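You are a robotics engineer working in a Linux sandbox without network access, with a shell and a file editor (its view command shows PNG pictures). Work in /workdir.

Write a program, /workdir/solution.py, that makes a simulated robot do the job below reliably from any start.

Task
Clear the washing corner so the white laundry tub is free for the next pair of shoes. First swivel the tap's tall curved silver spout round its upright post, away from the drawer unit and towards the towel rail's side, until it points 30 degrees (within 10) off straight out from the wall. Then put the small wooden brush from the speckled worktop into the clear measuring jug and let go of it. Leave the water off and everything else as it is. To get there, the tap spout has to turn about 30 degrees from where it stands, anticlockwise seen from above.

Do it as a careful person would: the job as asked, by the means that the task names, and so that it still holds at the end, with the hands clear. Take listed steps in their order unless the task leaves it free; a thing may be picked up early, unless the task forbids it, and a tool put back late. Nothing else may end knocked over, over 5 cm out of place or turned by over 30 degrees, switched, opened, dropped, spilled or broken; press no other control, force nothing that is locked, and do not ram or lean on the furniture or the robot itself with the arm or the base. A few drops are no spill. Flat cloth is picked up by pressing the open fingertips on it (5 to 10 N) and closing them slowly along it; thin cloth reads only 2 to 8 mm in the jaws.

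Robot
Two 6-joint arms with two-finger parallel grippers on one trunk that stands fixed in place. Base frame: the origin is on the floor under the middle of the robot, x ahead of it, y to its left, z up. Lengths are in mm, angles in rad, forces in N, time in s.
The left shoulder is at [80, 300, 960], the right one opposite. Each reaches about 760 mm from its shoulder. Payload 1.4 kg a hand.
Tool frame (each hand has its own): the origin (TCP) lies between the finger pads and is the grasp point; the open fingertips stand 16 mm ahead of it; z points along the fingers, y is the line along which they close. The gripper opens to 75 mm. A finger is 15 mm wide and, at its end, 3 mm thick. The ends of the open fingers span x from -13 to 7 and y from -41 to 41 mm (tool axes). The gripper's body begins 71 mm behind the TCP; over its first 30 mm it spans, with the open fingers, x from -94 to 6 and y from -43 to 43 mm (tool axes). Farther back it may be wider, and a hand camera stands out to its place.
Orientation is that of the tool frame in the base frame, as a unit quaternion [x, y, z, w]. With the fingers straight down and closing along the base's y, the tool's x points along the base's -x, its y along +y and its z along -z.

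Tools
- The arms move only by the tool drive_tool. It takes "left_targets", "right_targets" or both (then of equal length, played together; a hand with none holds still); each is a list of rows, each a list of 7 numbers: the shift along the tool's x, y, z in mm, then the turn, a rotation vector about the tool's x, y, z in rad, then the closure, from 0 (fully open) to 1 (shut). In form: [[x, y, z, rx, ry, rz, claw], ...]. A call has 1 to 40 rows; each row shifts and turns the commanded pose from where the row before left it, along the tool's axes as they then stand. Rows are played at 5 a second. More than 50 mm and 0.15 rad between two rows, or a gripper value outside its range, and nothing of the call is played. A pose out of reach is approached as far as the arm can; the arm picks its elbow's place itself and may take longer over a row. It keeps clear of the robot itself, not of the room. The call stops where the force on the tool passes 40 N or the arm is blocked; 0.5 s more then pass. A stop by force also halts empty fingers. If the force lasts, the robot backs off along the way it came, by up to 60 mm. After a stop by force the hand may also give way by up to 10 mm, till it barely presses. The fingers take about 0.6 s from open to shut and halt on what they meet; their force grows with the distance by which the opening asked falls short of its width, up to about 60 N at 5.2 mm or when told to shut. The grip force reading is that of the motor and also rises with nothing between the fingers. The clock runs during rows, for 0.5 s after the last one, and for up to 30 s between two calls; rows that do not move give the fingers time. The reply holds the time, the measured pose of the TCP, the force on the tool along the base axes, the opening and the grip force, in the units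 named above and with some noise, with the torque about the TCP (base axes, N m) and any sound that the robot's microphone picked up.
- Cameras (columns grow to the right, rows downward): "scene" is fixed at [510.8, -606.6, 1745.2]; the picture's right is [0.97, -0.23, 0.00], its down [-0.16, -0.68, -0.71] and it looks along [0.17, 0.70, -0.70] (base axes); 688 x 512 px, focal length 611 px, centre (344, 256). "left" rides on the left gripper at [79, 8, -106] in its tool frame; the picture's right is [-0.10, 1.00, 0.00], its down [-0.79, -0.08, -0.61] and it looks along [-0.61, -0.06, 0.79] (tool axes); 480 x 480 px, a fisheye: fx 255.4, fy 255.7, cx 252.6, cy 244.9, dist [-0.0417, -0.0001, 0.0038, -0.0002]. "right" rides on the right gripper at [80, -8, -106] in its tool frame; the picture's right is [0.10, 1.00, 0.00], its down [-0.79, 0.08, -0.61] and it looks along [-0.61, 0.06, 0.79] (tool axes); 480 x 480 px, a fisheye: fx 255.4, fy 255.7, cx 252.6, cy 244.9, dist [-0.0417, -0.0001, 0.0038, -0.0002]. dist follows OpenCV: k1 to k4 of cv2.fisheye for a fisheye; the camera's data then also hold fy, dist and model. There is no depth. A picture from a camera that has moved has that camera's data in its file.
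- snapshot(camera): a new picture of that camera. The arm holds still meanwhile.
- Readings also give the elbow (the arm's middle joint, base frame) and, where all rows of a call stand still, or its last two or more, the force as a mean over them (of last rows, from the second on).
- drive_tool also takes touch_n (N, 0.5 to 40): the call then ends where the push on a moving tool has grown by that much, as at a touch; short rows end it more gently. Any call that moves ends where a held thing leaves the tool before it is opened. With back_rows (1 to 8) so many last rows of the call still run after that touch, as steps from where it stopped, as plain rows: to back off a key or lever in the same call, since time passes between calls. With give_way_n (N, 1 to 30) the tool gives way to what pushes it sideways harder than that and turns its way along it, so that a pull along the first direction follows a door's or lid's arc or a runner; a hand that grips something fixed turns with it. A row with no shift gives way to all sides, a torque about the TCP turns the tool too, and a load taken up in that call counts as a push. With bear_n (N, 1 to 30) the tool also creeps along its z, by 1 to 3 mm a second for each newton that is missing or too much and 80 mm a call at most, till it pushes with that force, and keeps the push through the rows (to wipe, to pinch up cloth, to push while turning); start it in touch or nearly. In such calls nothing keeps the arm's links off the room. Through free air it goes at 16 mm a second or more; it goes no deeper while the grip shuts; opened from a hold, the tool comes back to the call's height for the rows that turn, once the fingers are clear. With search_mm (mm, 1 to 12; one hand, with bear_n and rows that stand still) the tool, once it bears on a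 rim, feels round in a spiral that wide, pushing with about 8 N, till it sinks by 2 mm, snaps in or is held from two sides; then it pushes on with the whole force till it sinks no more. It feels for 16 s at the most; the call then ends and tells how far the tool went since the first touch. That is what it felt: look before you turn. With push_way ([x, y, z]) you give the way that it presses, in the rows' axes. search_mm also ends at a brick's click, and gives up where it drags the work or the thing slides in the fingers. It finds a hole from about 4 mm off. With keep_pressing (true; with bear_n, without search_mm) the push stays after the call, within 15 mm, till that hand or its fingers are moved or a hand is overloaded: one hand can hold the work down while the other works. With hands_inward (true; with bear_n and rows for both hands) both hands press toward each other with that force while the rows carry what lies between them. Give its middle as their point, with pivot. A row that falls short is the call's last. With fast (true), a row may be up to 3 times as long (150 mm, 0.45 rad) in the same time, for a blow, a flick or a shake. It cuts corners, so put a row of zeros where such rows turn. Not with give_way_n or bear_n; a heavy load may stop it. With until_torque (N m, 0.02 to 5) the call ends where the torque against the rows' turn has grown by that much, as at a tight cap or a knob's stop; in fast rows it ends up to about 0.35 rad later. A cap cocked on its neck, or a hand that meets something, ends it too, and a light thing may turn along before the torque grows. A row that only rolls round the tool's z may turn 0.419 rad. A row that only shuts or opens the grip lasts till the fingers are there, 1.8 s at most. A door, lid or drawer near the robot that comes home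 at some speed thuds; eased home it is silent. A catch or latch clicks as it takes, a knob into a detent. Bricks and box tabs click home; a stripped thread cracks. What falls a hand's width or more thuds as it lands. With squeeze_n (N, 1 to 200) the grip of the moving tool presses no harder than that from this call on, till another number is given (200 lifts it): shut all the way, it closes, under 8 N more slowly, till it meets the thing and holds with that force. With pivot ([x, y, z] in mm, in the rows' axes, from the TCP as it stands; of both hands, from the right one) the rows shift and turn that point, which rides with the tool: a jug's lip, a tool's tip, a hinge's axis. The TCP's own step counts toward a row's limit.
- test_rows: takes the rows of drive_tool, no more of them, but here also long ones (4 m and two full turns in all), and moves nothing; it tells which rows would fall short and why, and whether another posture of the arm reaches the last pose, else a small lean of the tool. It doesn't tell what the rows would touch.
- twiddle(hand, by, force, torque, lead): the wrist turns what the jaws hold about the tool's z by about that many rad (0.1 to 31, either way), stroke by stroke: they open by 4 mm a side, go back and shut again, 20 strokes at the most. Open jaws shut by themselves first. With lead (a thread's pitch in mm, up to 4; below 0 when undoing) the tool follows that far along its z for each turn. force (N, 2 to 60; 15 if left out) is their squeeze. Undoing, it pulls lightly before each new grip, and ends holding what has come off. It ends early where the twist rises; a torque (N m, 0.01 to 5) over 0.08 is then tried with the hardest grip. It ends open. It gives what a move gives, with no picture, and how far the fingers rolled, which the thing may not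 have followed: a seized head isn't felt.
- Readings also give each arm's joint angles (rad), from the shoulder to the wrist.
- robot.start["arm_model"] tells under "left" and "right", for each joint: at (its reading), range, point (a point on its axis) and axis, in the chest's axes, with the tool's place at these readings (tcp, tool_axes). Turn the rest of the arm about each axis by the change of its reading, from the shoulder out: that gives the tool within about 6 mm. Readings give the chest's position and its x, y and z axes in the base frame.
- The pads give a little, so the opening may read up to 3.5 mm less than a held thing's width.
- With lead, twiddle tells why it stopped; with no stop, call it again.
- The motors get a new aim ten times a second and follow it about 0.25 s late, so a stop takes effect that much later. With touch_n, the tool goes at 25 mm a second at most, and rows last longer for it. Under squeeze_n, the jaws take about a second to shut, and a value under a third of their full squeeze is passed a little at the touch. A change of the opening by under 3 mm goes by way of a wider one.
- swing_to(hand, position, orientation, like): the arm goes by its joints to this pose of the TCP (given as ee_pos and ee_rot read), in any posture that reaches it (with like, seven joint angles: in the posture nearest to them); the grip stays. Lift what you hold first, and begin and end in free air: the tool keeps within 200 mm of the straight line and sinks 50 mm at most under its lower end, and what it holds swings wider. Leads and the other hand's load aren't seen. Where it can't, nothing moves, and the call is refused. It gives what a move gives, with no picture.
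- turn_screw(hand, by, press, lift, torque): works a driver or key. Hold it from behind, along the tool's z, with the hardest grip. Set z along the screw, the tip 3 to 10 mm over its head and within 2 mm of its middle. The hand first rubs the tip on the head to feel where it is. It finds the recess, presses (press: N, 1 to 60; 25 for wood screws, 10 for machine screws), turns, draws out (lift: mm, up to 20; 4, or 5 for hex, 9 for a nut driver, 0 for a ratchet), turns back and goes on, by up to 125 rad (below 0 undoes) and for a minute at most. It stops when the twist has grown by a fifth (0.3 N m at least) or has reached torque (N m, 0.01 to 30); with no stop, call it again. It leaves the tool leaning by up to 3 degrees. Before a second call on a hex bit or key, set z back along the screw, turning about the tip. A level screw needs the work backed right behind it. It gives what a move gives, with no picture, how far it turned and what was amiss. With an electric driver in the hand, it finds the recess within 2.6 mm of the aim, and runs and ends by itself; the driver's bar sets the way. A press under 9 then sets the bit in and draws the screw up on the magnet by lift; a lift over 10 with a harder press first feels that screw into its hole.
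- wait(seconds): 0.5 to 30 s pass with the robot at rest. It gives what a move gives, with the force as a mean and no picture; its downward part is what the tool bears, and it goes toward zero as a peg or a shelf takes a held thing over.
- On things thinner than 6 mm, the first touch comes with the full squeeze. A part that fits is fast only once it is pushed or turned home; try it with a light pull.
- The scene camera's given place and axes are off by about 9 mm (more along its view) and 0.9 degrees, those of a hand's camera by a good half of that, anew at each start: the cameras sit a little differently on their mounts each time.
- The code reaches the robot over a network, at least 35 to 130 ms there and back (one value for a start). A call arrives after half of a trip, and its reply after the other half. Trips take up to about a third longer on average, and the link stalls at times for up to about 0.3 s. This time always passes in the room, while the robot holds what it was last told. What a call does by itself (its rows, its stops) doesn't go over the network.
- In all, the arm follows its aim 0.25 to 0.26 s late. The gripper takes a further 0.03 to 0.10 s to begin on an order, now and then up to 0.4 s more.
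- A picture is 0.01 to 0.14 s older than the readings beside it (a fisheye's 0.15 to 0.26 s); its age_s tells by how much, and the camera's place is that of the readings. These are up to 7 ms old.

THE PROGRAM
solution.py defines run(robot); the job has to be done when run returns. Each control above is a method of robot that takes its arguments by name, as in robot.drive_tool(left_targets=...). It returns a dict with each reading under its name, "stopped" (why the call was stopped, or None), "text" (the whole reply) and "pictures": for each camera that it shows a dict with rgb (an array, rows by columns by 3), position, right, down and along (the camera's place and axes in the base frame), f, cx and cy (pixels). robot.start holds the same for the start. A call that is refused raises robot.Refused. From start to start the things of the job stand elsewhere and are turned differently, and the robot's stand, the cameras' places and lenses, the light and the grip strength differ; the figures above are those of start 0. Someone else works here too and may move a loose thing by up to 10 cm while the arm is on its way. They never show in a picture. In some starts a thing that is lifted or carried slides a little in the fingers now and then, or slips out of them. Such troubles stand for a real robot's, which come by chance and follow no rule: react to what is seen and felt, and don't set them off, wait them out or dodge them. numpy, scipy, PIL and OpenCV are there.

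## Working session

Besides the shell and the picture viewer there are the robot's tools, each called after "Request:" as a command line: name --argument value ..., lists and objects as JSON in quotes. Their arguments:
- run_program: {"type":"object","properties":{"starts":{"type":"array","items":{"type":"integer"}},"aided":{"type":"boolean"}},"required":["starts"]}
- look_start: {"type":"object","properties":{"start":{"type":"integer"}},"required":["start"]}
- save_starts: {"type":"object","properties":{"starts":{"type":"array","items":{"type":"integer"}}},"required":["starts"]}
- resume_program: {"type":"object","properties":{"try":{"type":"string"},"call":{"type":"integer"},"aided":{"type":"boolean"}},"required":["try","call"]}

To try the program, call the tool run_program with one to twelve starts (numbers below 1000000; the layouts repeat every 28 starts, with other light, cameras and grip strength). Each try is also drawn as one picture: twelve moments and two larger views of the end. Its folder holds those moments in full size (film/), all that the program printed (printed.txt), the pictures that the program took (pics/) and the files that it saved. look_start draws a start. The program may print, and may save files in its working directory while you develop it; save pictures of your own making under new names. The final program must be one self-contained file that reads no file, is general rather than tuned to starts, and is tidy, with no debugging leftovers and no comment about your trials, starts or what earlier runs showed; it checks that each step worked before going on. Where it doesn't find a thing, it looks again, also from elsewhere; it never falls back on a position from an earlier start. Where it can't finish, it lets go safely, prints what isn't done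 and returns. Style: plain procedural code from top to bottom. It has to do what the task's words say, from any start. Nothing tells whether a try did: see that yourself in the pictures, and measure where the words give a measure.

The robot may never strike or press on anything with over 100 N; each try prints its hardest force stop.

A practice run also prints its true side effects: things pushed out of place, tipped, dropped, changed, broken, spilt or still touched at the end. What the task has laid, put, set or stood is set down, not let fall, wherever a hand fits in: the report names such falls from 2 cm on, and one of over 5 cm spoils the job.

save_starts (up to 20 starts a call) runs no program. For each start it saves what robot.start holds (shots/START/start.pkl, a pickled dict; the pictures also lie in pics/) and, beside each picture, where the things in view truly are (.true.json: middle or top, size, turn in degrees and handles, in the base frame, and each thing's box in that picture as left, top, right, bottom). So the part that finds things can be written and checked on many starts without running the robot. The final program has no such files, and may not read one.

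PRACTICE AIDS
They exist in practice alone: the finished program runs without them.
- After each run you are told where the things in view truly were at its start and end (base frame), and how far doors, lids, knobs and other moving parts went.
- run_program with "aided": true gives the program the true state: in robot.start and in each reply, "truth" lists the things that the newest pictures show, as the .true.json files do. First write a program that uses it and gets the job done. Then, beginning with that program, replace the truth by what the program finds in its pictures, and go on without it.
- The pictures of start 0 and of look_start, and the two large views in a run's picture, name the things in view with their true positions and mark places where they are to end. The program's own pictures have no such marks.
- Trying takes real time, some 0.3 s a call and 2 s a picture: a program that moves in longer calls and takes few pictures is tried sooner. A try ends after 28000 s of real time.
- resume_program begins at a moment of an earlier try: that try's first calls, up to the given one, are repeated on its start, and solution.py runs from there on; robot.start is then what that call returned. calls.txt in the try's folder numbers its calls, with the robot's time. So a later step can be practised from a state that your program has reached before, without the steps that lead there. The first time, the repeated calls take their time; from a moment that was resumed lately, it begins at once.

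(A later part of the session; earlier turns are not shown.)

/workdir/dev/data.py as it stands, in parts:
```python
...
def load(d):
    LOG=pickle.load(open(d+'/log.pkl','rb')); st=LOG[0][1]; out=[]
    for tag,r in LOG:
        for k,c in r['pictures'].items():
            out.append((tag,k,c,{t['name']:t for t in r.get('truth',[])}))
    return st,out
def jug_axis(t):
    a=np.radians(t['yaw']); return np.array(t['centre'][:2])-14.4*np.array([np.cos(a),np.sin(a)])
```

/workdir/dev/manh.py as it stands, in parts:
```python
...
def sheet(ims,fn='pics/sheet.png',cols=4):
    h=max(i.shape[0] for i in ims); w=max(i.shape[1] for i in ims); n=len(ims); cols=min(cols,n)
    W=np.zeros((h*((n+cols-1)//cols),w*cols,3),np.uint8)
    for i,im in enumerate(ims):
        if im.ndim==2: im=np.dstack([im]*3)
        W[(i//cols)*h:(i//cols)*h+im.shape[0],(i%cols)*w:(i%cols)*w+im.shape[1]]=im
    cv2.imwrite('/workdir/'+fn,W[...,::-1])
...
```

```bash
cd /workdir; cat dev/lib.py dev/mot.py dev/e4.py
```

```text
import numpy as np, cv2, pickle
from scipy.spatial.transform import Rotation as Rot
from scipy.optimize import least_squares

def unit(v):
    v=np.asarray(v,float); return v/np.linalg.norm(v)
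def rotv(v): return cv2.Rodrigues(np.asarray(v,float))[0]
def logr(R): return Rot.from_matrix(R).as_rotvec()
def pose_of(r,h): return np.array(r[h+'_ee_pos'],float), Rot.from_quat(r[h+'_ee_rot']).as_matrix()
def make_arm(start,h):
    m=start['arm_model'][h]; k=[0,1,3,4,5,6]
    c=np.array(start['chest position'],float)
    return dict(at=np.array(m['at'])[k],lim=np.array(m['range'])[k],pt=np.array(m['point'])[k]+c,
                ax=np.array([unit(m['axis'][i]) for i in k]),tcp=np.array(m['tcp'])+c,
                R=Rot.from_matrix(np.array(m['tool_axes']).T).as_matrix())
def fk(a,q):
    R=np.eye(3); t=np.zeros(3); P=[];A=[]
    for i in range(6):
        P.append(R@a['pt'][i]+t); A.append(R@a['ax'][i])
        Ri=rotv(a['ax'][i]*(q[i]-a['at'][i]))
        t=t+R@(a['pt'][i]-Ri@a['pt'][i]); R=R@Ri
    return R@a['tcp']+t,R@a['R'],np.array(P),np.array(A)
def ik(a,p,R,q0=None,margin=0.03,it=60):
    q=a['at'].copy() if q0 is None else np.array(q0,float)
    for _ in range(it):
        pp,RR,P,A=fk(a,q)
        e=np.r_[p-pp,200*cv2.Rodrigues(R@RR.T)[0].ravel()]
        if np.linalg.norm(e)<0.1: break
        J=np.r_[np.cross(A,pp-P).T,200*A.T]
        dq=np.linalg.solve(J.T@J+50*np.eye(6),J.T@e)
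        q=np.clip(q+dq*min(1,0.4/np.abs(dq).max()),a['lim'][:,0]+margin,a['lim'][:,1]-margin)
    return q,np.linalg.norm(e)
def tool_R(az,lean,roll=0):
    """az: heading deg, lean from vertical deg (outward), roll about tool z deg"""
    R0=np.diag([-1.,1,-1])
    return rotv([0,0,np.radians(az)])@rotv([0,-np.radians(lean),0])@R0@rotv([0,0,np.radians(roll)])
def cam_R(c): return np.array([c['right'],c['down'],c['along']],float).T
def project(c,X):
    d=(np.asarray(X,float)-c['position'])@cam_R(c)
    if c.get('model')=='fisheye':
        r=np.hypot(d[...,0],d[...,1])+1e-9; th=np.arctan2(r,d[...,2]); k=c['dist']; t2=th*th
        s=th*(1+t2*(k[0]+t2*(k[1]+t2*(k[2]+t2*k[3]))))/r
        return np.stack([c['cx']+c['f']*s*d[...,0],c['cy']+c['fy']*s*d[...,1]],-1)
    return np.stack([c['cx']+c['f']*d[...,0]/d[...,2],c['cy']+c['f']*d[...,1]/d[...,2]],-1)
def rays(c,uv):
    uv=np.asarray(uv,float)
    x=(uv[...,0]-c['cx'])/c['f']; y=(uv[...,1]-c['cy'])/c.get('fy',c['f'])
    if c.get('model')=='fisheye':
        r=np.hypot(x,y)+1e-9; th=r.copy(); k=c['dist']
        for _ in range(8):
            t2=th*th; th=r/(1+t2*(k[0]+t2*(k[1]+t2*(k[2]+t2*k[3]))))
        d=np.stack([np.sin(th)*x/r,np.sin(th)*y/r,np.cos(th)],-1)
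    else:
        d=np.stack([x,y,np.ones_like(x)],-1); d/=np.linalg.norm(d,axis=-1,keepdims=True)
    return d@cam_R(c).T
def on_plane(c,uv,z):
    d=rays(c,uv); return c['position']+d*((z-c['position'][2])/d[...,2])[...,None]
CMD={}; GRIP={'left':0.0,'right':0.0}; LOG=[]; ARM={}; Q={}; LAST={}; OUT=[]
def say(*a): OUT.append(' '.join(str(x) for x in a))
def init(robot):
    for h in ('left','right'):
        CMD[h]=pose_of(robot.start,h); ARM[h]=make_arm(robot.start,h); Q[h]=ARM[h]['at']; LAST[h]=robot.start
    LOG.append(('start',robot.start))
def reach(h,p,R):
    q,e=ik(ARM[h],np.asarray(p,float),R); return q if e<0.5 else None
def least(h,p,az,lo=0,roll=0):
    for lean in range(lo,110,2):
        if reach(h,p,tool_R(az,lean,roll)) is not None: return tool_R(az,lean+2,roll)
def play(robot,h,poses,grip=None,still=0,tag='',**kw):
    if grip is not None: GRIP[h]=grip
    rows=[]; p0,R0=CMD[h]
    for p,R in poses:
        rows.append([*map(float,R0.T@(p-p0)),*map(float,logr(R0.T@R)),GRIP[h]]); p0,R0=p,R
    CMD[h]=(p0,R0); rows+=[[0,0,0,0,0,0,GRIP[h]]]*still
    for i in range(0,len(rows),40):
        r=robot.drive_tool(**{h+'_targets':rows[i:i+40]},**kw)
        short=[r[k] for k in r if 'out of reach' in k]
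        if r['stopped'] or short: print(tag,'STOP',r['stopped'],short); CMD[h]=pose_of(r,h); break
    pp,RR=pose_of(r,h); LAST[h]=r
    say(tag,h,'t',r['time_s'],'err',np.round(pp-p0,1),np.round(np.degrees(logr(RR@R0.T)),1),'F',r[h+'_wrist_force'],'open',r[h+'_opening'],r[h+'_grip_force'])
    LOG.append((tag,r)); return r
def move(robot,h,p,R,step=35,turn=0.11,**kw):
    p0,R0=CMD[h]; w=logr(R0.T@R); p=np.asarray(p,float)
    n=int(max(1,np.ceil(np.linalg.norm(p-p0)/step),np.ceil(np.linalg.norm(w)/turn)))
    return play(robot,h,[(p0+(p-p0)*s,R0@rotv(w*s)) for s in np.arange(1,n+1)/n],**kw)
def travel(robot,h,p,R,**kw):
    q0=ik(ARM[h],*CMD[h])[0]; q1,e=ik(ARM[h],np.asarray(p,float),R)
    if e>0.5: print(kw.get('tag'),'unreachable',round(e,1))
    for n in range(1,200):
        P=[CMD[h]]+[fk(ARM[h],q0+(q1-q0)*s)[:2] for s in np.arange(1,n+1)/n]
        if all(np.linalg.norm(a[0]-b[0])<40 and np.linalg.norm(logr(a[1].T@b[1]))<0.13 for a,b in zip(P,P[1:])): break
    return play(robot,h,P[1:],**kw)
def snap(robot,c,tag=''):
    r=robot.snapshot(camera=c); LOG.append((tag,r)); return r
def dump():
    pickle.dump(LOG,open('log.pkl','wb')); open('out.txt','w').write('\n'.join(OUT)+'\n')
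def thing(r,n):
    t=[t for t in r.get('truth',[]) if t['name']==n]
    return t[0] if t else None
def show(r,*names):
    for n in names:
        t=thing(r,n)
        say('   ',n,t and {k:t[k] for k in t if k in('centre','yaw','tilt','now','foot_top_z')})
def settle(robot,h,p,tol=2.5,n=3,tag='settle'):
    r=LAST[h]
    for _ in range(n):
        e=np.asarray(p)-pose_of(r,h)[0]
        if np.linalg.norm(e)<tol: break
        r=move(robot,h,CMD[h][0]+e,CMD[h][1],tag=tag)
    return r
def push_pose(piv,th,side,z,depth=8):
    a=np.radians(th); n=piv[:2]+[-190*np.cos(a),-190*np.sin(a)]
    d=n-[60,-300]; rad=np.linalg.norm(d); az=np.arctan2(d[1],d[0])-np.arcsin(side/rad)
    dz=z-960; tip=min(np.sqrt(rad**2-side**2)+depth,20+np.sqrt(773**2-dz**2))
    R=tool_R(np.degrees(az),90+8.9+np.degrees(np.arctan2(dz,tip-20)))
    return np.array([60+tip*np.cos(az),-300+tip*np.sin(az),z])-R@[-3,0,16],R
def run(robot):
    init(robot)
    tap=thing(robot.start,'tap spout'); piv=np.array(tap['pivot'])
    br=thing(robot.start,'suede brush'); jug=thing(robot.start,'measuring jug')
    a=np.radians(jug['yaw']); J=np.array(jug['centre'])-14.4*np.array([np.cos(a),np.sin(a),0])
    move(robot,'right',[390,-300,1030],tool_R(0,12),tag='up')
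    travel(robot,'right',[600,-300,1080],tool_R(0,60),tag='T1'); snap(robot,'right','T1')
    def views(k):
        travel(robot,'right',[690,piv[1]+100,1090],tool_R(-20,80),tag='T2'); snap(robot,'right','T2'+k)
        travel(robot,'right',[680,piv[1]-130,1090],tool_R(15,82),tag='T3'); snap(robot,'right','T3'+k)
    views('')
    p,R=push_pose(piv,0,0,1100)
    travel(robot,'right',p-R@[0,0,70],R,tag='pre'); snap(robot,'right','Tpre')
    move(robot,'right',p,R,step=15,tag='in')
    off=np.zeros(3)
    for th in (0,10,20,26,30,30):
        p,R=push_pose(piv,th,25,1100)
        r=move(robot,'right',p+off,R,step=6,tag='push%d'%th)
        e=p-pose_of(r,'right')[0]; say(np.round(e,1),r['right_joint angles'])
        off=off+R[:,1]*(e@R[:,1])
    snap(robot,'right','Tend'); show(LOG[-1][1],'tap spout')
    move(robot,'right',p+R@[0,20,-10],R,step=10,tag='off')
    move(robot,'right',p+R@[0,20,-90],R,step=20,tag='out'); snap(robot,'right','Tout')
    views('b')
    travel(robot,'right',[450,-380,1080],tool_R(-10,50),tag='back')
    move(robot,'left',[390,300,1030],tool_R(0,12),tag='up')
    for t,p,az in (('L1',[460,200,1120],-15),('L2',[480,30,1120],0),('L3',[470,340,1120],-30)):
        travel(robot,'left',p,least('left',p,az),tag=t); snap(robot,'left',t)
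    snap(robot,'scene','S')
    az=np.degrees(np.arctan2(J[1]-300,J[0]-60)); u=np.array([np.cos(np.radians(az)),np.sin(np.radians(az)),0])
    p=np.r_[J[:2],1130]-130*u; travel(robot,'left',p,least('left',p,az,50),tag='J1'); snap(robot,'left','J1')
    p=np.r_[J[:2],1130]-15*u; travel(robot,'left',p,least('left',p,az,55),tag='J2'); snap(robot,'left','J2')
    p=[490,250,1040]; travel(robot,'left',p,least('left',p,-15,0,90),tag='L5'); snap(robot,'left','L5')
    travel(robot,'left',p,least('left',p,-15,0,-90),tag='L6'); snap(robot,'left','L6')
    dump()
```

```bash
cd /workdir; cat dev/manh.py dev/percep.py dev/tips.py dev/data.py
```

```text
import sys,json; sys.path.insert(0,'/workdir/dev')
from lib import *
def hand_mask(c,pose):
    p,R=pose
    m=np.zeros(c['rgb'].shape[:2],np.uint8)
    for s in (-1,1):
        pts=np.array([[12,30*s,22],[-20,30*s,22],[12,48*s,22],[-20,48*s,22],[14,62*s,-45],[-50,62*s,-45],[14,25*s,-70],[14,55*s,-75],[-60,25*s,-70]],float)
        cv2.fillConvexPoly(m,cv2.convexHull(project(c,p+pts@R.T).astype(np.int32)),1)
    pts=np.array([[14,y,z] for y in(-50,50) for z in (-58,-95)]+[[-10,y,-160] for y in (-40,40)],float)
    cv2.fillConvexPoly(m,cv2.convexHull(project(c,p+pts@R.T).astype(np.int32)),1)
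    return m
def tool_from_cam(st,k,c):
    p0,R0=pose_of(st,k); c0=st['pictures'][k]
    Rtc=R0.T@cam_R(c0); ptc=R0.T@(c0['position']-p0)
    R=cam_R(c)@Rtc.T
    return c['position']-R@ptc,R
def segments(c,mask=None):
    g=cv2.cvtColor(c['rgb'],cv2.COLOR_RGB2GRAY)
    g=np.clip(g*(170/np.percentile(g,70)),0,255).astype(np.uint8)
    L=cv2.createLineSegmentDetector(cv2.LSD_REFINE_STD,0.8,0.6,1.0).detect(g)[0].reshape(-1,2,2)
    ln=np.linalg.norm(L[:,0]-L[:,1],axis=1); ok=ln>14
    bad=cv2.dilate((cv2.GaussianBlur(g,(0,0),2)<14).astype(np.uint8),np.ones((13,13),np.uint8))
    if mask is not None: bad|=mask
    mid=np.clip(L.mean(1).astype(int),0,np.array(g.shape[::-1])-1)
    ok&=bad[mid[:,1],mid[:,0]]==0
    return L[ok],ln[ok]
def manhattan(c,mask=None,prior=0.07):
    L,ln=segments(c,mask)
    a,b=rays(c,L[:,0]),rays(c,L[:,1]); n=np.cross(a,b); n/=np.linalg.norm(n,axis=1)[:,None]
    m=(a+b); m/=np.linalg.norm(m,axis=1)[:,None]
    sig=np.hypot(0.5/ln,0.008)
    def err(w):
        E=rotv(w).T
        return (n@E)/np.sqrt(np.maximum(1-(m@E)**2,0.05))
    g=np.radians(np.arange(-8,8.1,1.0)); W=np.stack(np.meshgrid(g,g,g),-1).reshape(-1,3)
    Es=Rot.from_rotvec(W).as_matrix().transpose(0,2,1)
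    e=np.abs(n@Es)/np.sqrt(np.maximum(1-(m@Es)**2,0.05))
    sc=(np.exp(-0.5*(e.min(2)/np.hypot(sig,0.012))**2)*ln).sum(1)-20*(W**2).sum(1)/prior**2
    w=W[sc.argmax()]
    for it in range(8):
        e=err(w); k=np.abs(e).argmin(1); i=np.arange(len(k)); r=e[i,k]
        J=np.stack([(err(w+d*1e-4)[i,k]-r)/1e-4 for d in np.eye(3)],1)
        wt=1/sig**2/(1+(r/sig/1.5)**2)**2
        H=J.T@(J*wt[:,None])+np.eye(3)/prior**2
        w=w-np.linalg.solve(H,J.T@(wt*r)+w/prior**2)
    return w,np.sqrt(np.diag(np.linalg.inv(H))),L,k,np.abs(r/sig)<2
def draw(c,L,k,inl,mask=None):
    im=c['rgb'].copy()
    if mask is not None: im[mask>0]=im[mask>0]//2+np.array([60,60,0],np.uint8)
    for s,kk,i in zip(L,k,inl):
        cv2.line(im,tuple(s[0].astype(int)),tuple(s[1].astype(int)),[(255,0,0),(0,200,0),(0,0,255)][kk] if i else (255,255,0),1)
    return im
def sheet(ims,fn='pics/sheet.png',cols=4):
    h=max(i.shape[0] for i in ims); w=max(i.shape[1] for i in ims); n=len(ims); cols=min(cols,n)
    W=np.zeros((h*((n+cols-1)//cols),w*cols,3),np.uint8)
    for i,im in enumerate(ims):
        if im.ndim==2: im=np.dstack([im]*3)
        W[(i//cols)*h:(i//cols)*h+im.shape[0],(i%cols)*w:(i%cols)*w+im.shape[1]]=im
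    cv2.imwrite('/workdir/'+fn,W[...,::-1])
if __name__=='__main__':
    np.set_printoptions(precision=1,suppress=True,linewidth=200)
    for s in range(0):
        st=pickle.load(open(f'shots/{s}/start.pkl','rb')); o=[]
        for k in('scene','left','right'):
            c=st['pictures'][k]
            w,sd,*_=manhattan(c,None if k=='scene' else hand_mask(c,pose_of(st,k)))
            o+=[k,np.degrees(w),np.degrees(sd)]
        print(s,*o)
    ims=[]
    for f in ['003_start0','004_start31','005_start0']:
      LOG=pickle.load(open(f'runs/{f}/log.pkl','rb')); st=LOG[0][1]
      for tag,r in LOG:
        for k,c in r['pictures'].items():
            if k=='scene': continue
            ps=tool_from_cam(st,k,c); mk=hand_mask(c,ps); w,sd,L,kk,inl=manhattan(c,mk)
            print(f,tag,k,ps[0],np.degrees(w),np.degrees(sd),'tool',np.degrees(w)@ps[1]); 
            if f[:3]=='003': ims.append(draw(c,L,kk,inl,mk))
    sheet(ims[1:9])
from data import *
from scipy.ndimage import map_coordinates
TOP=870.
def corrected(st,k,c):
    c=dict(c)
    if k=='scene':
        w=manhattan(c,None,0.015)[0]; c['mask']=np.zeros(c['rgb'].shape[:2],np.uint8); piv=c['position']
    else:
        ps=tool_from_cam(st,k,c); c['mask']=hand_mask(c,ps); w=manhattan(c,c['mask'])[0]; piv=ps[0]; c['tool']=(ps[0],rotv(w)@ps[1])
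    c['right'],c['down'],c['along']=(rotv(w)@cam_R(c)).T; c['position']=piv+rotv(w)@(c['position']-piv); c['w']=w
    return c
def chroma(c):
    f=cv2.GaussianBlur(c['rgb'].astype(np.float32),(0,0),1.0)+3
    l=np.log(f); ok=(f.min(2)>50)&(f.max(2)<252)
    t=l[...,1]-l[...,0]; y=(l[...,0]+l[...,1])/2-l[...,2]
    return t-np.median(t[ok]),y-np.median(y[ok]),f
def tint(c):
    t,y,f=chroma(c)
    bad=(f.min(2)<45)|(f.max(2)>256)|(np.abs(y)>0.12)|(t>0.12)
    bad=cv2.dilate(cv2.morphologyEx(bad.astype(np.uint8),cv2.MORPH_OPEN,np.ones((3,3),np.uint8)),np.ones((7,7),np.uint8))
    T=(cv2.medianBlur(np.clip(128+t*1000,0,255).astype(np.uint8),5).astype(np.float32)-128)/1000
    T[bad>0]=np.nan
    return T
def sample(img,uv):
    sh=uv.shape[:-1]; uv=uv.reshape(-1,2)
    return map_coordinates(img,[uv[:,1],uv[:,0]],order=1,cval=np.nan).reshape(sh)
def jug_outline(c,B,g,r0=47,r1=58,H=145):
    """B (n,3) foot centres; g growth mm -> (n,m,3)"""
    d=c['position']-B; dist=np.hypot(d[:,0],d[:,1]); a0=np.arctan2(d[:,1],d[:,0])
    pt=np.arccos(np.clip((r0+(r1-r0)*d[:,2]/H)/dist,0,1))[:,None]
    s=np.linspace(0.05,0.95,12)[None]; o=np.ones_like(s)
    ang=np.concatenate([pt*o,-pt*o,pt*(2*s-1),pt+(2*np.pi-2*pt)*s],1)+a0[:,None]
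    h=np.concatenate([s,s,0*o,o],1); r=r0+(r1-r0)*h+g
    z=h*H+g*np.concatenate([0*o,0*o,-o,o],1)*0.7
    return B[:,None]+np.stack([r*np.cos(ang),r*np.sin(ang),z+0*ang],-1)
def jug_score(c,B,gs,**k):
    T=c.setdefault('T',None)
    if T is None: T=c['T']=tint(c)
    out=0
    for g in gs:
        d=sample(T,project(c,jug_outline(c,B,-g,**k)))-sample(T,project(c,jug_outline(c,B,g,**k)))
        out=out+np.nan_to_num(np.clip(d,-0.025,0.025)).mean(1)
    return out/len(gs)*1000
def grid(cen,half,step):
    ax=[np.arange(-h,h+1e-6,step) if h else [0.] for h in half]
    return np.stack(np.meshgrid(*ax,indexing='ij'),-1).reshape(-1,len(half))+cen
def find_jug(cs,dz=0,**k):
    B=grid([720,200,TOP],[260,320,0],8); s=sum(jug_score(c,B,(6,12),**k) for c in cs)/len(cs); b=B[s.argmax()]
    second=s[np.linalg.norm(B-b,axis=1)>60].max(); first=s.max()
    for half,step,gs in ((12,3,(3,5,8)),(3,1,(2,3,4,6))):
        B=grid(b,[half,half,half if dz else 0],step); s=sum(jug_score(c,B,gs,**k) for c in cs)/len(cs); b=B[s.argmax()]
    return b,first,second,s.max()
if __name__=='__main__':
    D={}
    for s in (35,2,10,18,13,19):
        st,P=load(f'runs/007_start{s}')
        D[s]=[(tag,k,corrected(st,k,c),T) for tag,k,c,T in P]
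    pickle.dump(D,open('dev/D.pkl','wb'))
    for s,P in D.items():
        o=[]
        for tag,k,c,T in P:
            if tag in('L1','L2','L3','J1','S'):
                b,f,sec,fin=find_jug([c]); o+=[tag,b[:2]-jug_axis(T['measuring jug']),'%.0f/%.0f'%(f,sec)]
        print(s,*o)
    best=[]
    for r0 in (42,45,48,51):
      for r1 in (55,57,59,61):
        tot=0
        for s,P in D.items():
          for tag,k,c,T in P:
            if tag in('L1','J1'):
                B=grid([*jug_axis(T['measuring jug']),TOP],[10,10,10],2.5); tot+=jug_score(c,B,(2,4),r0=r0,r1=r1).max()
        best.append((round(tot,1),r0,r1))
    print(sorted(best)[-4:])
from percep import *
def tips(c,pose,X):
    g=cv2.cvtColor(c['rgb'],cv2.COLOR_RGB2GRAY); out=[]
    for s in (-1,1):
        u=project(c,pose[0]+pose[1]@(X*[1,s,1])); x0,y0=(u-[25,25]).astype(int)
        w=cv2.resize(g[y0:y0+60,x0:x0+50],None,fx=4,fy=4,interpolation=cv2.INTER_CUBIC)
        lo,hi=np.percentile(w,[4,70])
        n,lab,stt,_=cv2.connectedComponentsWithStats((w<(lo+hi)/2).astype(np.uint8))
        k=1+np.argmax([(lab[-1]==i).sum() for i in range(1,n)])
        ys,xs=np.nonzero(lab==k); top=ys<=ys.min()+6
        out.append([x0+(xs[top].mean()+.5)/4-.5,y0+(ys.min()+.5)/4-.5])
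    return np.array(out)
def tip_points(c,pose,uv,half=39.0):
    d=rays(c,uv)@pose[1]; o=(c['position']-pose[0])@pose[1]
    A=np.c_[-d[0],d[1]]; t=np.linalg.lstsq(A,[0,2*half,0],rcond=None)[0]
    P=o+t[:,None]*d
    return P.mean(0),P[1]-P[0]
if __name__=='__main__':
  for h in ('left','right'):
    M=[];ims=[]
    for s in range(40):
        st=pickle.load(open(f'shots/{s}/start.pkl','rb')); c=st['pictures'][h]; ps=pose_of(st,h)
        uv=tips(c,ps,np.array([7,39,16.])); m,d=tip_points(c,ps,uv); M.append(np.r_[m,d])
    M=np.array(M); print(h,np.median(M,0),M.std(0),np.abs(M-np.median(M,0)).max(0))
  D=pickle.load(open('dev/D.pkl','rb'))
  for s,P in D.items():
    st=pickle.load(open(f'shots/{s}/start.pkl','rb')); o=[]
    for tag,k,c,T in load(f'runs/007_start{s}')[1]:
        if k=='left' and tag in('start','L1','L2','L3','J1'):
            ps=tool_from_cam(st,k,c); o+=[tip_points(c,ps,tips(c,ps,np.array([7,39,16.])))[0]]
    print(s,*o)
import sys,glob; sys.path.insert(0,'/workdir/dev')
from manh import *
np.set_printoptions(precision=1,suppress=True,linewidth=200)
def load(d):
    LOG=pickle.load(open(d+'/log.pkl','rb')); st=LOG[0][1]; out=[]
    for tag,r in LOG:
        for k,c in r['pictures'].items():
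            out.append((tag,k,c,{t['name']:t for t in r.get('truth',[])}))
    return st,out
def jug_axis(t):
    a=np.radians(t['yaw']); return np.array(t['centre'][:2])-14.4*np.array([np.cos(a),np.sin(a)])
```

```bash
cd /workdir; cat dev/brush.py dev/bcal.py dev/sheet.py
```

```text
from percep import *
from tips import tips,tip_points
def mount_shift(st,k,cs):
    c=dict(cs[0]); c['rgb']=np.max([x['rgb'] for x in cs],0); ps=tool_from_cam(st,k,c)
    return np.array([6,0,14.])-tip_points(c,ps,tips(c,ps,np.array([7,39,16.])))[0]
def brush_pts(P=(12,15,44,13)):
    rc,hw,bl,bw=P; a=np.linspace(0,np.pi/2,5); out=[]
    for sx in(-1,1):
        for sy in(-1,1):
            for z,ins in((-15.5,2),(-13,0),(-15.5+hw,0)):
                out+=[[sx*(50-rc+(rc-ins)*np.cos(t)),sy*(17-rc+(rc-ins)*np.sin(t)),z] for t in a]
            out+=[[sx*bl,sy*(bw-5),15.5],[sx*(bl-5),sy*bw,15.5]]
    return np.array(out)
def brush_mask(c,thr=0.3):
    t,y,f=chroma(c)
    m=((y>thr)&(t<0.05)&(f[...,0]-f[...,2]>8)).astype(np.uint8)
    return cv2.morphologyEx(cv2.morphologyEx(m,cv2.MORPH_OPEN,np.ones((3,3),np.uint8)),cv2.MORPH_CLOSE,np.ones((5,5),np.uint8))
DIRS=np.stack([np.cos(np.arange(24)*np.pi/12),np.sin(np.arange(24)*np.pi/12)])
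def blob(c):
    n,lab,s,_=cv2.connectedComponentsWithStats(brush_mask(c)); k=1+s[1:,4].argmax()
    return np.argwhere(lab==k)[:,::-1].astype(float)
def fit(cs,x0,P=(12,15,44,13),grow=0.5,freez=True):
    M=brush_pts(P); S=[(c.setdefault('blob',None) if c.get('blob') is not None else blob(c)) for c in cs]
    for c,b in zip(cs,S): c['blob']=b
    S=[(b@DIRS).max(0) for b in S]
    def res(x):
        X=M@rotv([0,0,x[3]]).T+x[:3]
        return np.r_[np.concatenate([(project(c,X)@DIRS).max(0)+grow-s for c,s in zip(cs,S)]),(x[2]-885.5)*(0.05 if freez else 10)]
    r=least_squares(res,x0,loss='soft_l1',x_scale=[1,1,1,0.02]); return r.x,r.fun
def prepared(d):
    st,P=load(d); L=[c for tag,k,c,T in P if k=='left' and (tag in('L1','L2','L3'))]
    sh=mount_shift(st,'left',L); R_=[c for tag,k,c,T in P if k=='right' and tag in('T1','T2','T3')]; shr=mount_shift(st,'right',R_)
    out=[]
    for tag,k,c,T in P:
        c=corrected(st,k,c)
        if k!='scene': c['position']=c['position']+c['tool'][1]@(sh if k=='left' else shr)
        out.append((tag,k,c,T))
    return out,sh,shr
if __name__=='__main__':
    D={}
    for s in (35,2,10,18,13,19):
        D[s],sh,shr=prepared(f'runs/007_start{s}'); print(s,'mount',sh,shr)
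    pickle.dump(D,open('dev/D.pkl','wb'))
    for s,P in D.items():
        o=[];V={tag:(c,T) for tag,k,c,T in P if k=='left'}
        t=V['L1'][1]['suede brush']; x0=np.r_[t['centre'],np.radians(t['yaw'])]
        for tags in (['L1'],['L3'],['L5'],['L1','L3']):
            x,f=fit([V[g][0] for g in tags],x0); o+=[tags[0] if len(tags)==1 else 'both',(x-x0)*[1,1,1,57.3],'%.1f'%f.std()]
        print(s,*o)
        o=[]
        for tags in (['L1'],['L2'],['J1'],['L1','L2','L3']):
            b,*_=find_jug([V[g][0] for g in tags],dz=1,r0=48.5,r1=59.5); o+=[b-[*jug_axis(V['L1'][1]['measuring jug']),TOP]]
        print('   jug',*o)
from brush import *
def brush_mask2(c):
    t,y,f=chroma(c)
    ok=(f.min(2)>50)&(f.max(2)<252); w=np.median((f[...,:2].mean(2)/f[...,2])[ok])
    d=f[...,:2].mean(2)-w*f[...,2]
    m=((y>0.17)&(t<0.05)&(d>0.09*np.median(f[ok]))).astype(np.uint8)
    return cv2.morphologyEx(cv2.morphologyEx(m,cv2.MORPH_CLOSE,np.ones((3,3),np.uint8)),cv2.MORPH_OPEN,np.ones((3,3),np.uint8))
def blob2(c):
    n,lab,s,_=cv2.connectedComponentsWithStats(brush_mask2(c)); k=1+s[1:,4].argmax()
    return np.argwhere(lab==k)[:,::-1].astype(float)
def pts(P):
    L,we,xs,zb,zt,bl,bw,bt,xm=P
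    q=[[x,y,z] for z in(zb,zt) for x,y in((L,we*0.55),(xs,we),(xm,17))]+[[bl,bw,bt]]
    q=np.array(q); return np.concatenate([q*[a,b,1] for a in(-1,1) for b in(-1,1)])-[0,0,15.5]
D=pickle.load(open('dev/D.pkl','rb')); V=[]
for s,P in D.items():
    for tag,k,c,T in P:
        if tag in('L1','L3','L5','L6','start') and k=='left' and s!=18 and tag!='start':
            b=blob2(c)
            if b.min()<3 or b.max()>476 or c['mask'][b[:,1].astype(int),b[:,0].astype(int)].any(): continue
            t=T['suede brush']; V.append((c,(b@DIRS).max(0)+0.5,np.r_[t['centre'][:2],885.5,np.radians(t['yaw'])]))
for d in ('runs/004_start31','runs/005_start0'):
    st,P=load(d); L=[c for tag,k,c,T in P if k=='left']; sh=mount_shift(st,'left',L[:3] if '004' in d else L[:1]); print(sh)
    for tag,k,c,T in P:
        if k=='left' and 'suede brush' in T and T['suede brush']['centre'][2]==885 and T['suede brush']['centre'][0]==520 and tag!='start':
            c=corrected(st,k,c); c['position']=c['position']+c['tool'][1]@sh; t=T['suede brush']
            V.append((c,(blob2(c)@DIRS).max(0)+0.5,np.r_[t['centre'][:2],885.5,np.radians(t['yaw'])]))
print(len(V))
P0=np.array([50,14,45,1,14,40,12,29,20.])
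def res(x):
    M=pts(x[:9]); out=[(x[:9]-P0)*0.3]
    for i,(c,s,x0) in enumerate(V):
        e=x[9+4*i:13+4*i]; X=M@rotv([0,0,x0[3]+e[3]/57.3]).T+x0[:3]+e[:3]
        out+=[(project(c,X)@DIRS).max(0)-s,e/5]
    return np.concatenate(out)
r=least_squares(res,np.r_[P0,np.zeros(4*len(V))],loss='soft_l1',max_nfev=30)
print(r.x[:9],r.fun.std()); print(r.x[9:].reshape(-1,4).T)
import sys,pickle,glob
from PIL import Image, ImageDraw
d=sys.argv[1]; pat=sys.argv[2] if len(sys.argv)>2 else '*'
fs=[f for f in sorted(glob.glob(d+'/pics/'+pat+'.png'))]
if len(sys.argv)>3: fs=eval('fs['+sys.argv[3]+']')
n=len(fs); c=min(4,n); W=Image.new('RGB',(480*c,480*((n+c-1)//c)))
for i,f in enumerate(fs):
    im=Image.open(f).convert('RGB'); im.thumbnail((480,480)); ImageDraw.Draw(im).text((3,3),f.split('/')[-1],fill=(255,255,0))
    W.paste(im,((i%c)*480,(i//c)*480))
W.save('pics/sheet.png')
```

View /workdir/start0/pics/000_scene.png

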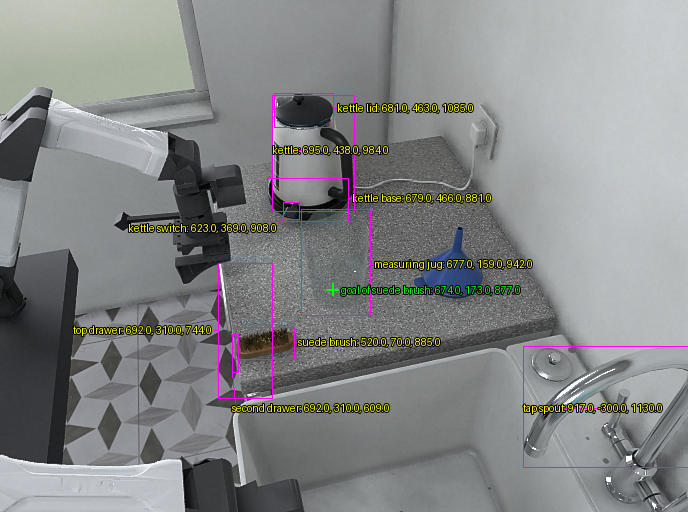

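```bash
cd /workdir; rm -f pics/sheet.png; cat > dev/t1.py <<'E'
from data import *
D=pickle.load(open('dev/D.pkl','rb')); ims=[]
for s in (35,2,18):
    for tag,k,c,T in D[s]:
        if tag in('T1','T2','T3','T3b'): ims.append(c['rgb'])
sheet(ims)
print({k:v for k,v in D[35][3][3].items()})
E
python3 dev/t1.py; ls runs/007_start35; cat runs/007_start35/out.txt
```

```text
{'tap spout': {'name': 'tap spout', 'centre': [917.0, -350.0, 1130.0], 'handles': [[805.0, -350.0, 1093.0]], 'moves': 'turns', 'axis': [0.0, 0.0, 1.0], 'pivot': [995.0, -350.0, 950.0], 'now': 0.0, 'shut_open': [0.0, 60.0]}, 'suede brush': {'name': 'suede brush', 'centre': [503.0, 87.0, 885.0], 'size': [100.0, 34.0, 31.0], 'yaw': -89.0, 'tilt': 0, 'foot_top_z': [870.0, 901.0]}, 'measuring jug': {'name': 'measuring jug', 'centre': [696.0, 39.0, 942.0], 'size': [173.0, 120.0, 145.0], 'yaw': 54.0, 'tilt': 0, 'foot_top_z': [870.0, 1015.0], 'handles': [[743.0, 104.0, 950.0]]}, 'kettle switch': {'name': 'kettle switch', 'centre': [623.0, 319.0, 908.0], 'handles': [[621.0, 315.0, 912.0]], 'moves': 'turns', 'axis': [0.87, -0.5, 0.0], 'pivot': [643.0, 353.0, 908.0], 'now': 0.0, 'shut_open': [0.0, 14.0]}, 'kettle base': {'name': 'kettle base', 'centre': [679.0, 416.0, 881.0], 'size': [179.0, 179.0, 23.0], 'yaw': -60.0, 'tilt': 0, 'foot_top_z': [870.0, 893.0]}, 'kettle': {'name': 'kettle', 'centre': [695.0, 388.0, 984.0], 'size': [219.0, 156.0, 196.0], 'yaw': -60.0, 'tilt': 0, 'foot_top_z': [886.0, 1082.0], 'handles': [[742.0, 307.0, 999.0]]}, 'top drawer': {'name': 'top drawer', 'centre': [692.0, 260.0, 744.0], 'handles': [[460.0, 260.0, 761.0]], 'moves': 'slides', 'axis': [-1.0, 0.0, 0.0], 'now': 0.0, 'shut_open': [0.0, 445.0]}, 'kettle lid': {'name': 'kettle lid', 'centre': [681.0, 413.0, 1085.0], 'handles':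 [[673.0, 427.0, 1108.0]], 'moves': 'turns', 'axis': [0.87, 0.5, 0.0], 'pivot': [710.0, 362.0, 1085.0], 'now': -0.0, 'shut_open': [0.0, 82.0]}, 'second drawer': {'name': 'second drawer', 'centre': [692.0, 260.0, 609.0], 'handles': [[460.0, 260.0, 625.0]], 'moves': 'slides', 'axis': [-1.0, 0.0, 0.0], 'now': 0.0, 'shut_open': [0.0, 445.0]}, 'hot tap': {'name': 'hot tap', 'centre': [995.0, -286.0, 931.0], 'handles': [[995.0, -278.0, 975.0]], 'moves': 'turns', 'axis': [0.0, -1.0, 0.0], 'pivot': [995.0, -309.0, 910.0], 'now': 0.0, 'shut_open': [0.0, 85.0]}, 'cold tap': {'name': 'cold tap', 'centre': [995.0, -414.0, 931.0], 'handles': [[995.0, -422.0, 975.0]], 'moves': 'turns', 'axis': [0.0, -1.0, 0.0], 'pivot': [995.0, -391.0, 910.0], 'now': -0.0, 'shut_open': [0.0, 85.0]}}
calls.txt
film
film.png
log.pkl
out.txt
pics
printed.txt
solution.py
up right t 1.6 err [-0.2 -0.4 -5.6] [ 0.1  0.6 -0.1] F [-3.6, -0.3, -4.2] open 75.0 0.1
T1 right t 3.5 err [-2.6 -2.4  2.7] [-0.2  0.1 -0.3] F [1.8, -0.6, 3.3] open 75.0 0.0
T2 right t 5.0 err [-2.8 -1.8  2.1] [-0.4  0.4  0.2] F [3.3, 0.8, 0.6] open 75.0 0.1
T3 right t 7.1 err [-1.9 -1.1  4. ] [-0.1 -0.  -0.7] F [-1.4, 1.2, 0.4] open 75.0 0.0
pre right t 8.9 err [-1.5 -0.7  9.6] [-0.6 -0.7  0. ] F [3.4, 0.2, 0.9] open 75.0 0.0
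in right t 10.6 err [-3.4  0.4  7.3] [-0.6 -0.6  0.2] F [-13.5, 0.8, 0.0] open 75.0 0.0
push0 right t 12.1 err [-2.1  2.1  6.2] [-0.5 -0.4  0.1] F [-7.1, 0.8, 0.6] open 75.0 0.0
[ 2.1 -2.1 -6.2] [-0.098, 1.04, 0.0, 0.918, -0.74, 1.571, -0.007]
push10 right t 13.9 err [-1.6  8.2  7. ] [-0.4 -0.5  0.9] F [-10.2, 1.8, -0.4] open 75.0 0.1
[ 1.8 -6.4 -7. ] [-0.14, 1.075, 0.0, 0.85, -0.707, 1.557, -0.002]
push20 right t 15.8 err [-1.   9.7  7.7] [-0.4 -0.5  1.2] F [-13.3, 3.9, 0.0] open 75.0 0.0
[ 2.  -1.9 -7.7] [-0.187, 1.171, 0.0, 0.654, -0.606, 1.545, 0.003]
push26 right t 17.2 err [-0.5 11.8  7.9] [-0.5 -0.6  1.4] F [-9.7, 4.1, -0.5] open 75.0 0.0
[ 1.8 -2.6 -7.9] [-0.208, 1.265, 0.0, 0.471, -0.515, 1.543, 0.003]
push30 right t 18.4 err [ 1.5 16.1  7.8] [-0.5 -0.5  2.1] F [2.6, 0.9, 1.3] open 75.0 0.0
[ 0.3 -4.7 -7.8] [-0.222, 1.278, 0.0, 0.443, -0.497, 1.531, 0.007]
push30 right t 19.1 err [ 1.7 15.2  6.9] [-0.5 -0.4  2. ] F [-8.2, 3.6, -0.2] open 75.0 0.1
[ 1.   0.7 -6.9] [-0.23, 1.29, 0.0, 0.421, -0.485, 1.522, 0.009]
    tap spout {'centre': [927.0, -388.0, 1130.0], 'now': 29.5}
off right t 20.5 err [  0.9  -1.3 -10.7] [0.2 1.  0.3] F [14.6, -3.7, -0.7] open 75.0 0.0
out right t 21.9 err [ 1.7 -2.  -9.2] [0.2 0.9 0.3] F [9.6, -1.8, -1.2] open 75.0 0.0
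T2 right t 23.7 err [ -0.5  -0.6 -12.7] [-0.6  1.2  0.2] F [-1.9, -0.8, -3.7] open 75.0 0.1
T3 right t 25.8 err [-1.6 -0.4  5. ] [-0.3 -0.3 -0.5] F [-7.9, 4.3, -2.6] open 75.0 0.1
back right t 28.0 err [ 2.7 -2.2  2.1] [-0.1 -0.5  0.1] F [1.3, -1.2, 0.5] open 75.0 0.0
up left t 29.6 err [-0.3  0.6 -4.8] [-0.2  1.   0.1] F [-4.3, 0.4, -2.9] open 75.0 0.0
L1 left t 31.1 err [-2.3  1.8  2. ] [-0.1 -0.1  0. ] F [1.5, 0.9, 1.0] open 75.0 0.0
L2 left t 33.1 err [-2.8  1.4  1.7] [-0.   0.1 -0.3] F [-7.0, 6.9, -7.6] open 75.0 0.0
L3 left t 36.0 err [ 1.5  0.7 -4. ] [0.  0.6 0.4] F [8.0, 1.6, 6.6] open 75.0 0.2
J1 left t 38.6 err [-2.9  1.7  3.4] [ 0.   0.  -0.2] F [-3.8, 1.6, -2.5] open 75.0 0.1
J2 left t 40.3 err [-2.3  1.8  7.3] [-0.2 -0.4 -0. ] F [6.4, -3.3, 4.9] open 75.0 0.1
L5 left t 44.0 err [ 3.4 -2.1 -2.7] [-0.   0.  -0.2] F [7.6, -1.2, 3.7] open 75.0 0.1
L6 left t 49.7 err [-1.1 -0.9  2. ] [ 0.3 -0.2 -0.6] F [-2.4, -1.4, -2.4] open 75.0 0.0
```

View /workdir/pics/sheet.png

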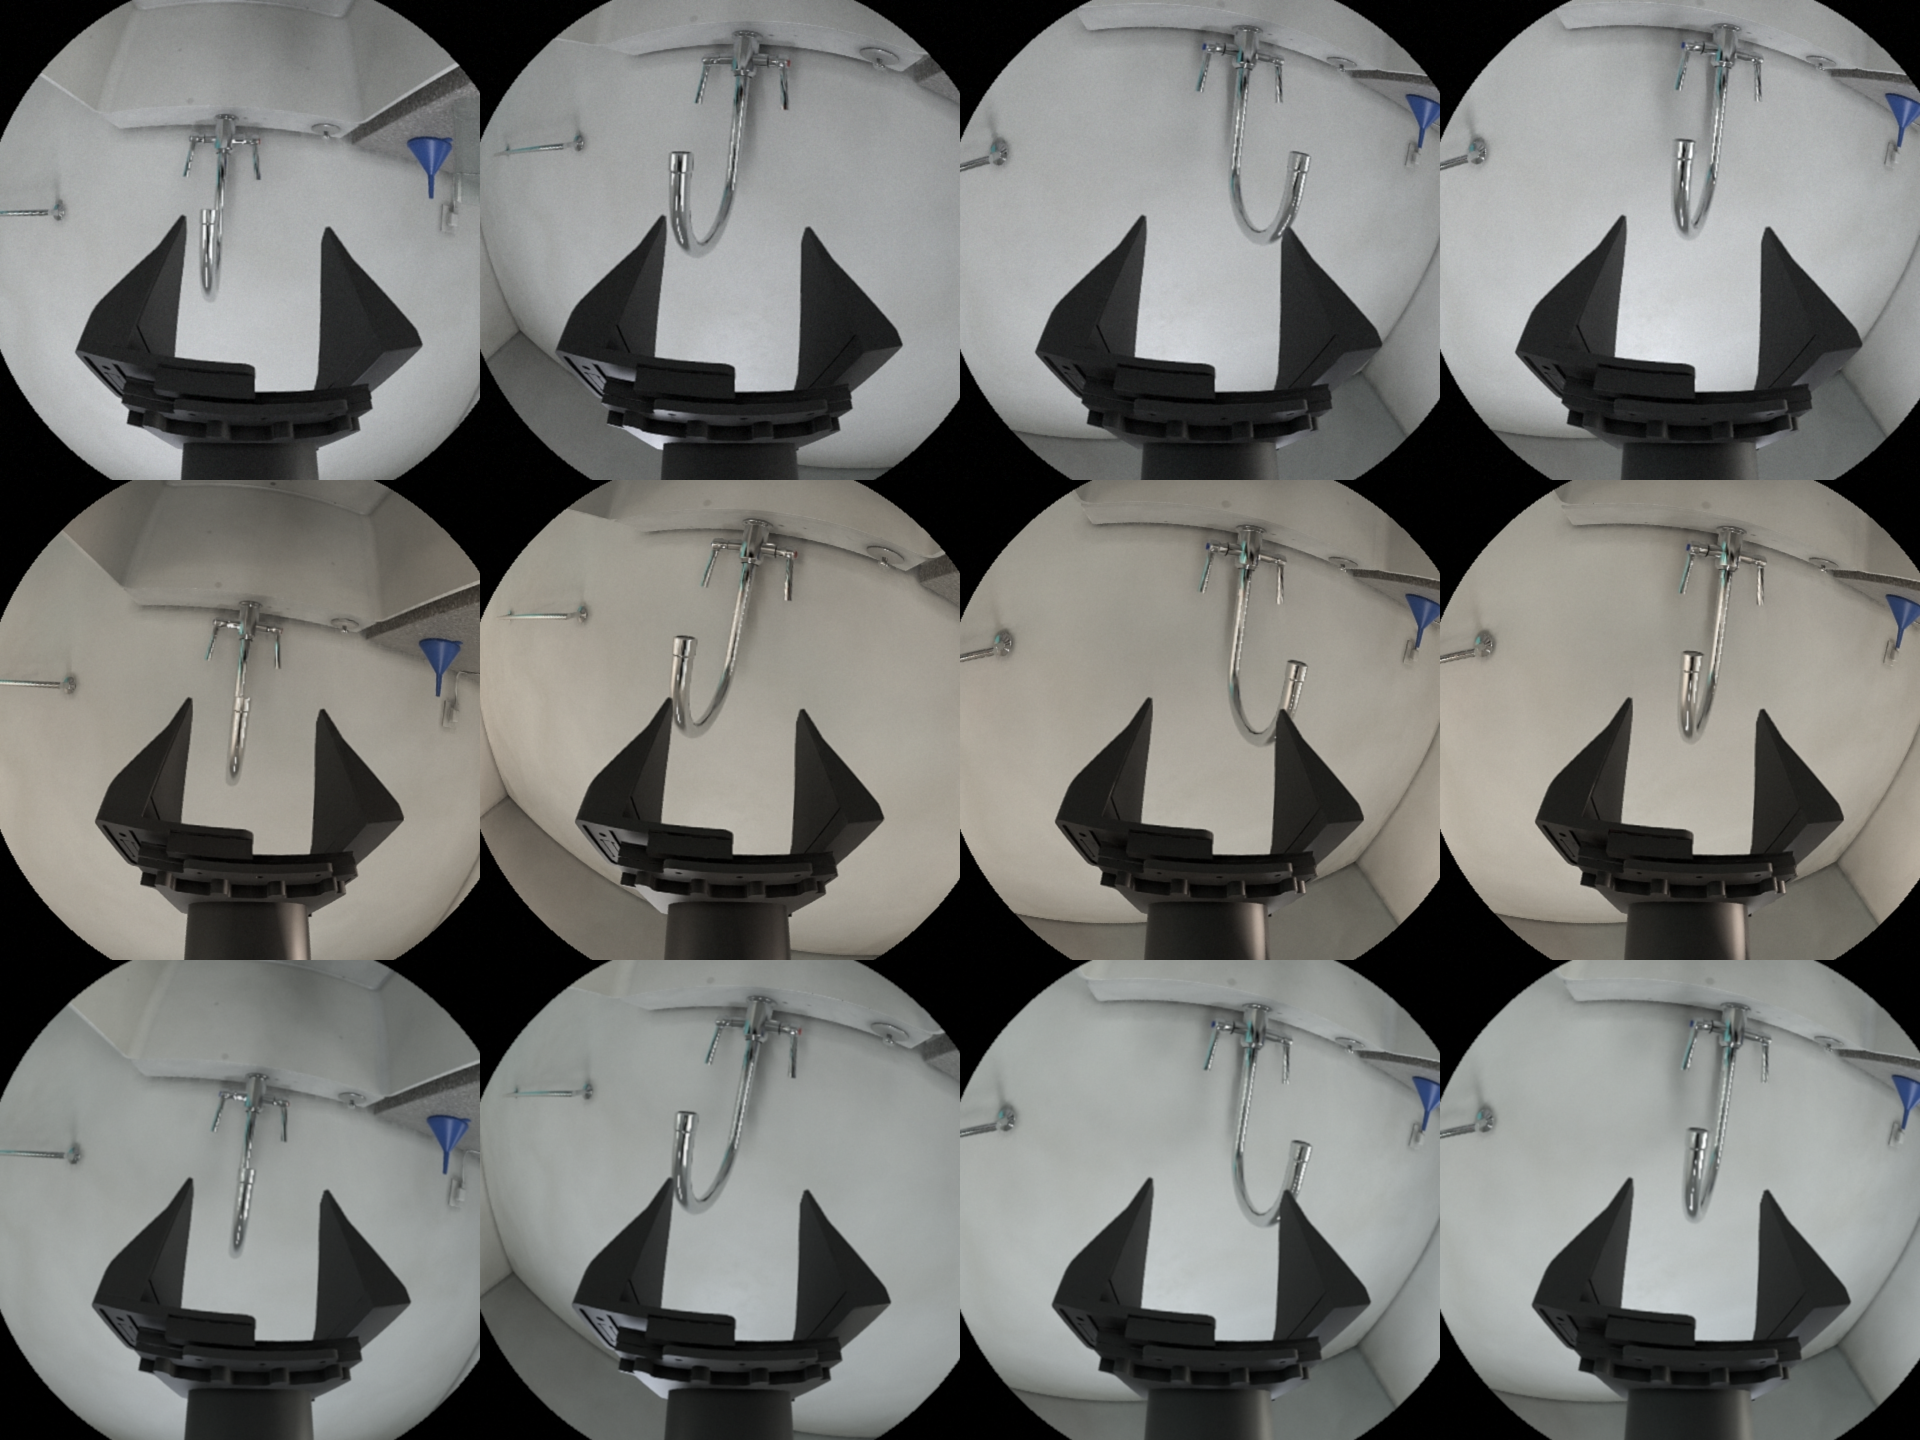

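```bash
cd /workdir; cat > dev/t2.py <<'E'
from data import *
import json
for s in range(28):
    T={}
    for f in glob.glob(f'shots/{s}/pics/*.true.json'):
        j=json.load(open(f)); j=j if isinstance(j,list) else j.get('things',j)
        for t in j: T[t['name']]=t
    b=T.get('suede brush'); g=T.get('measuring jug'); k=T.get('kettle')
    d=np.array(b['centre'][:2])-[60,300]; az=np.degrees(np.arctan2(d[1],d[0]))
    J=jug_axis(g)
    print(s,'brush',b['centre'][:2],b['yaw'],'r %.0f rel %.0f'%(np.linalg.norm(d),(b['yaw']-az+90)%180-90),'jug',J.round(),g['yaw'],'r %.0f'%np.linalg.norm(J-[60,300]),'dist %.0f'%np.linalg.norm(J-b['centre'][:2]),'kettle',k and k['centre'][:2])
st=pickle.load(open('shots/0/start.pkl','rb')); print(np.degrees(st['arm_model']['left']['range'])); print(st.keys())
E
python3 dev/t2.py
```

```text
0 brush [520.0, 70.0] -180.0 r 514 rel 27 jug [674. 173.] -77.0 r 627 dist 185 kettle [695.0, 438.0]
1 brush [506.0, 140.0] 90.0 r 474 rel -70 jug [715. 162.] -132.0 r 669 dist 210 kettle [695.0, 438.0]
2 brush [520.0, 70.0] -180.0 r 514 rel 27 jug [589. 183.] 22.0 r 542 dist 132 kettle [695.0, 438.0]
3 brush [520.0, 20.0] -180.0 r 539 rel 31 jug [641. 146.] 161.0 r 601 dist 175 kettle [695.0, 388.0]
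4 brush [520.0, 120.0] -180.0 r 494 rel 21 jug [656. 213.] 97.0 r 602 dist 164 kettle [695.0, 488.0]
5 brush [520.0, 70.0] -180.0 r 514 rel 27 jug [687. 214.] -10.0 r 633 dist 220 kettle [695.0, 438.0]
6 brush [505.0, 120.0] 152.0 r 480 rel -6 jug [709. 129.] -94.0 r 671 dist 204 kettle [695.0, 438.0]
7 brush [503.0, 87.0] -89.0 r 492 rel -63 jug [688.  27.] 54.0 r 684 dist 194 kettle [695.0, 388.0]
8 brush [522.0, 171.0] -16.0 r 480 rel -0 jug [728. 246.] -82.0 r 670 dist 219 kettle [695.0, 488.0]
9 brush [520.0, 70.0] -180.0 r 514 rel 27 jug [721. 181.] -87.0 r 672 dist 230 kettle [695.0, 438.0]
10 brush [652.0, 102.0] -1.0 r 624 rel 17 jug [690. 216.] 18.0 r 636 dist 120 kettle [695.0, 488.0]
11 brush [521.0, 119.0] -76.0 r 495 rel -55 jug [670.  29.] 99.0 r 668 dist 174 kettle [695.0, 388.0]
12 brush [526.0, 198.0] 105.0 r 477 rel -63 jug [709.  73.] 135.0 r 688 dist 222 kettle [695.0, 438.0]
13 brush [520.0, 70.0] -180.0 r 514 rel 27 jug [729.  90.] 92.0 r 701 dist 209 kettle [695.0, 438.0]
14 brush [520.0, 20.0] -180.0 r 539 rel 31 jug [678.  44.] -27.0 r 669 dist 160 kettle [695.0, 388.0]
15 brush [520.0, 70.0] -180.0 r 514 rel 27 jug [628. 203.] -12.0 r 576 dist 171 kettle [695.0, 438.0]
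16 brush [520.0, 70.0] -180.0 r 514 rel 27 jug [685. 176.] 107.0 r 637 dist 196 kettle [695.0, 438.0]
17 brush [539.0, 57.0] -5.0 r 537 rel 22 jug [587. 190.] 29.0 r 539 dist 142 kettle [695.0, 438.0]
18 brush [563.0, 40.0] -4.0 r 566 rel 23 jug [569. 174.] 179.0 r 525 dist 134 kettle [695.0, 438.0]
19 brush [508.0, 203.0] -40.0 r 458 rel -28 jug [665. 192.] -7.0 r 614 dist 157 kettle [695.0, 438.0]
20 brush [559.0, 209.0] -38.0 r 507 rel -28 jug [688. 198.] 85.0 r 636 dist 129 kettle [695.0, 488.0]
21 brush [503.0, 182.0] -90.0 r 458 rel -75 jug [694. 239.] -178.0 r 637 dist 200 kettle [695.0, 488.0]
22 brush [520.0, 70.0] -180.0 r 514 rel 27 jug [705. 112.] -123.0 r 672 dist 190 kettle [695.0, 438.0]
23 brush [527.0, 151.0] -80.0 r 490 rel -62 jug [667. 130.] 72.0 r 630 dist 141 kettle [695.0, 438.0]
24 brush [520.0, 70.0] -180.0 r 514 rel 27 jug [618. 197.] 22.0 r 567 dist 160 kettle [695.0, 438.0]
25 brush [536.0, 111.0] -70.0 r 512 rel -48 jug [676.  78.] 92.0 r 654 dist 143 kettle [695.0, 438.0]
26 brush [520.0, 120.0] -180.0 r 494 rel 21 jug [685. 247.] -16.0 r 627 dist 208 kettle [695.0, 488.0]
27 brush [508.0, 40.0] 168.0 r 518 rel 18 jug [593. 199.] -4.0 r 542 dist 180 kettle [695.0, 438.0]
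[[-148.  173.]
 [ -88.  118.]
 [   0.    0.]
 [   2.  175.]
 [ -88.   88.]
 [   2.  178.]
 [-118.  118.]]
dict_keys(['stopped', 'text', 'time_s', 'left_ee_pos', 'left_ee_rot', 'left_wrist_force', 'left_ft_torque', 'left_opening', 'left_grip_force', 'left_joint angles', 'left_elbow', 'right_ee_pos', 'right_ee_rot', 'right_wrist_force', 'right_ft_torque', 'right_opening', 'right_grip_force', 'right_joint angles', 'right_elbow', 'chest position', 'chest axes', 'pictures', 'arm_model'])
```

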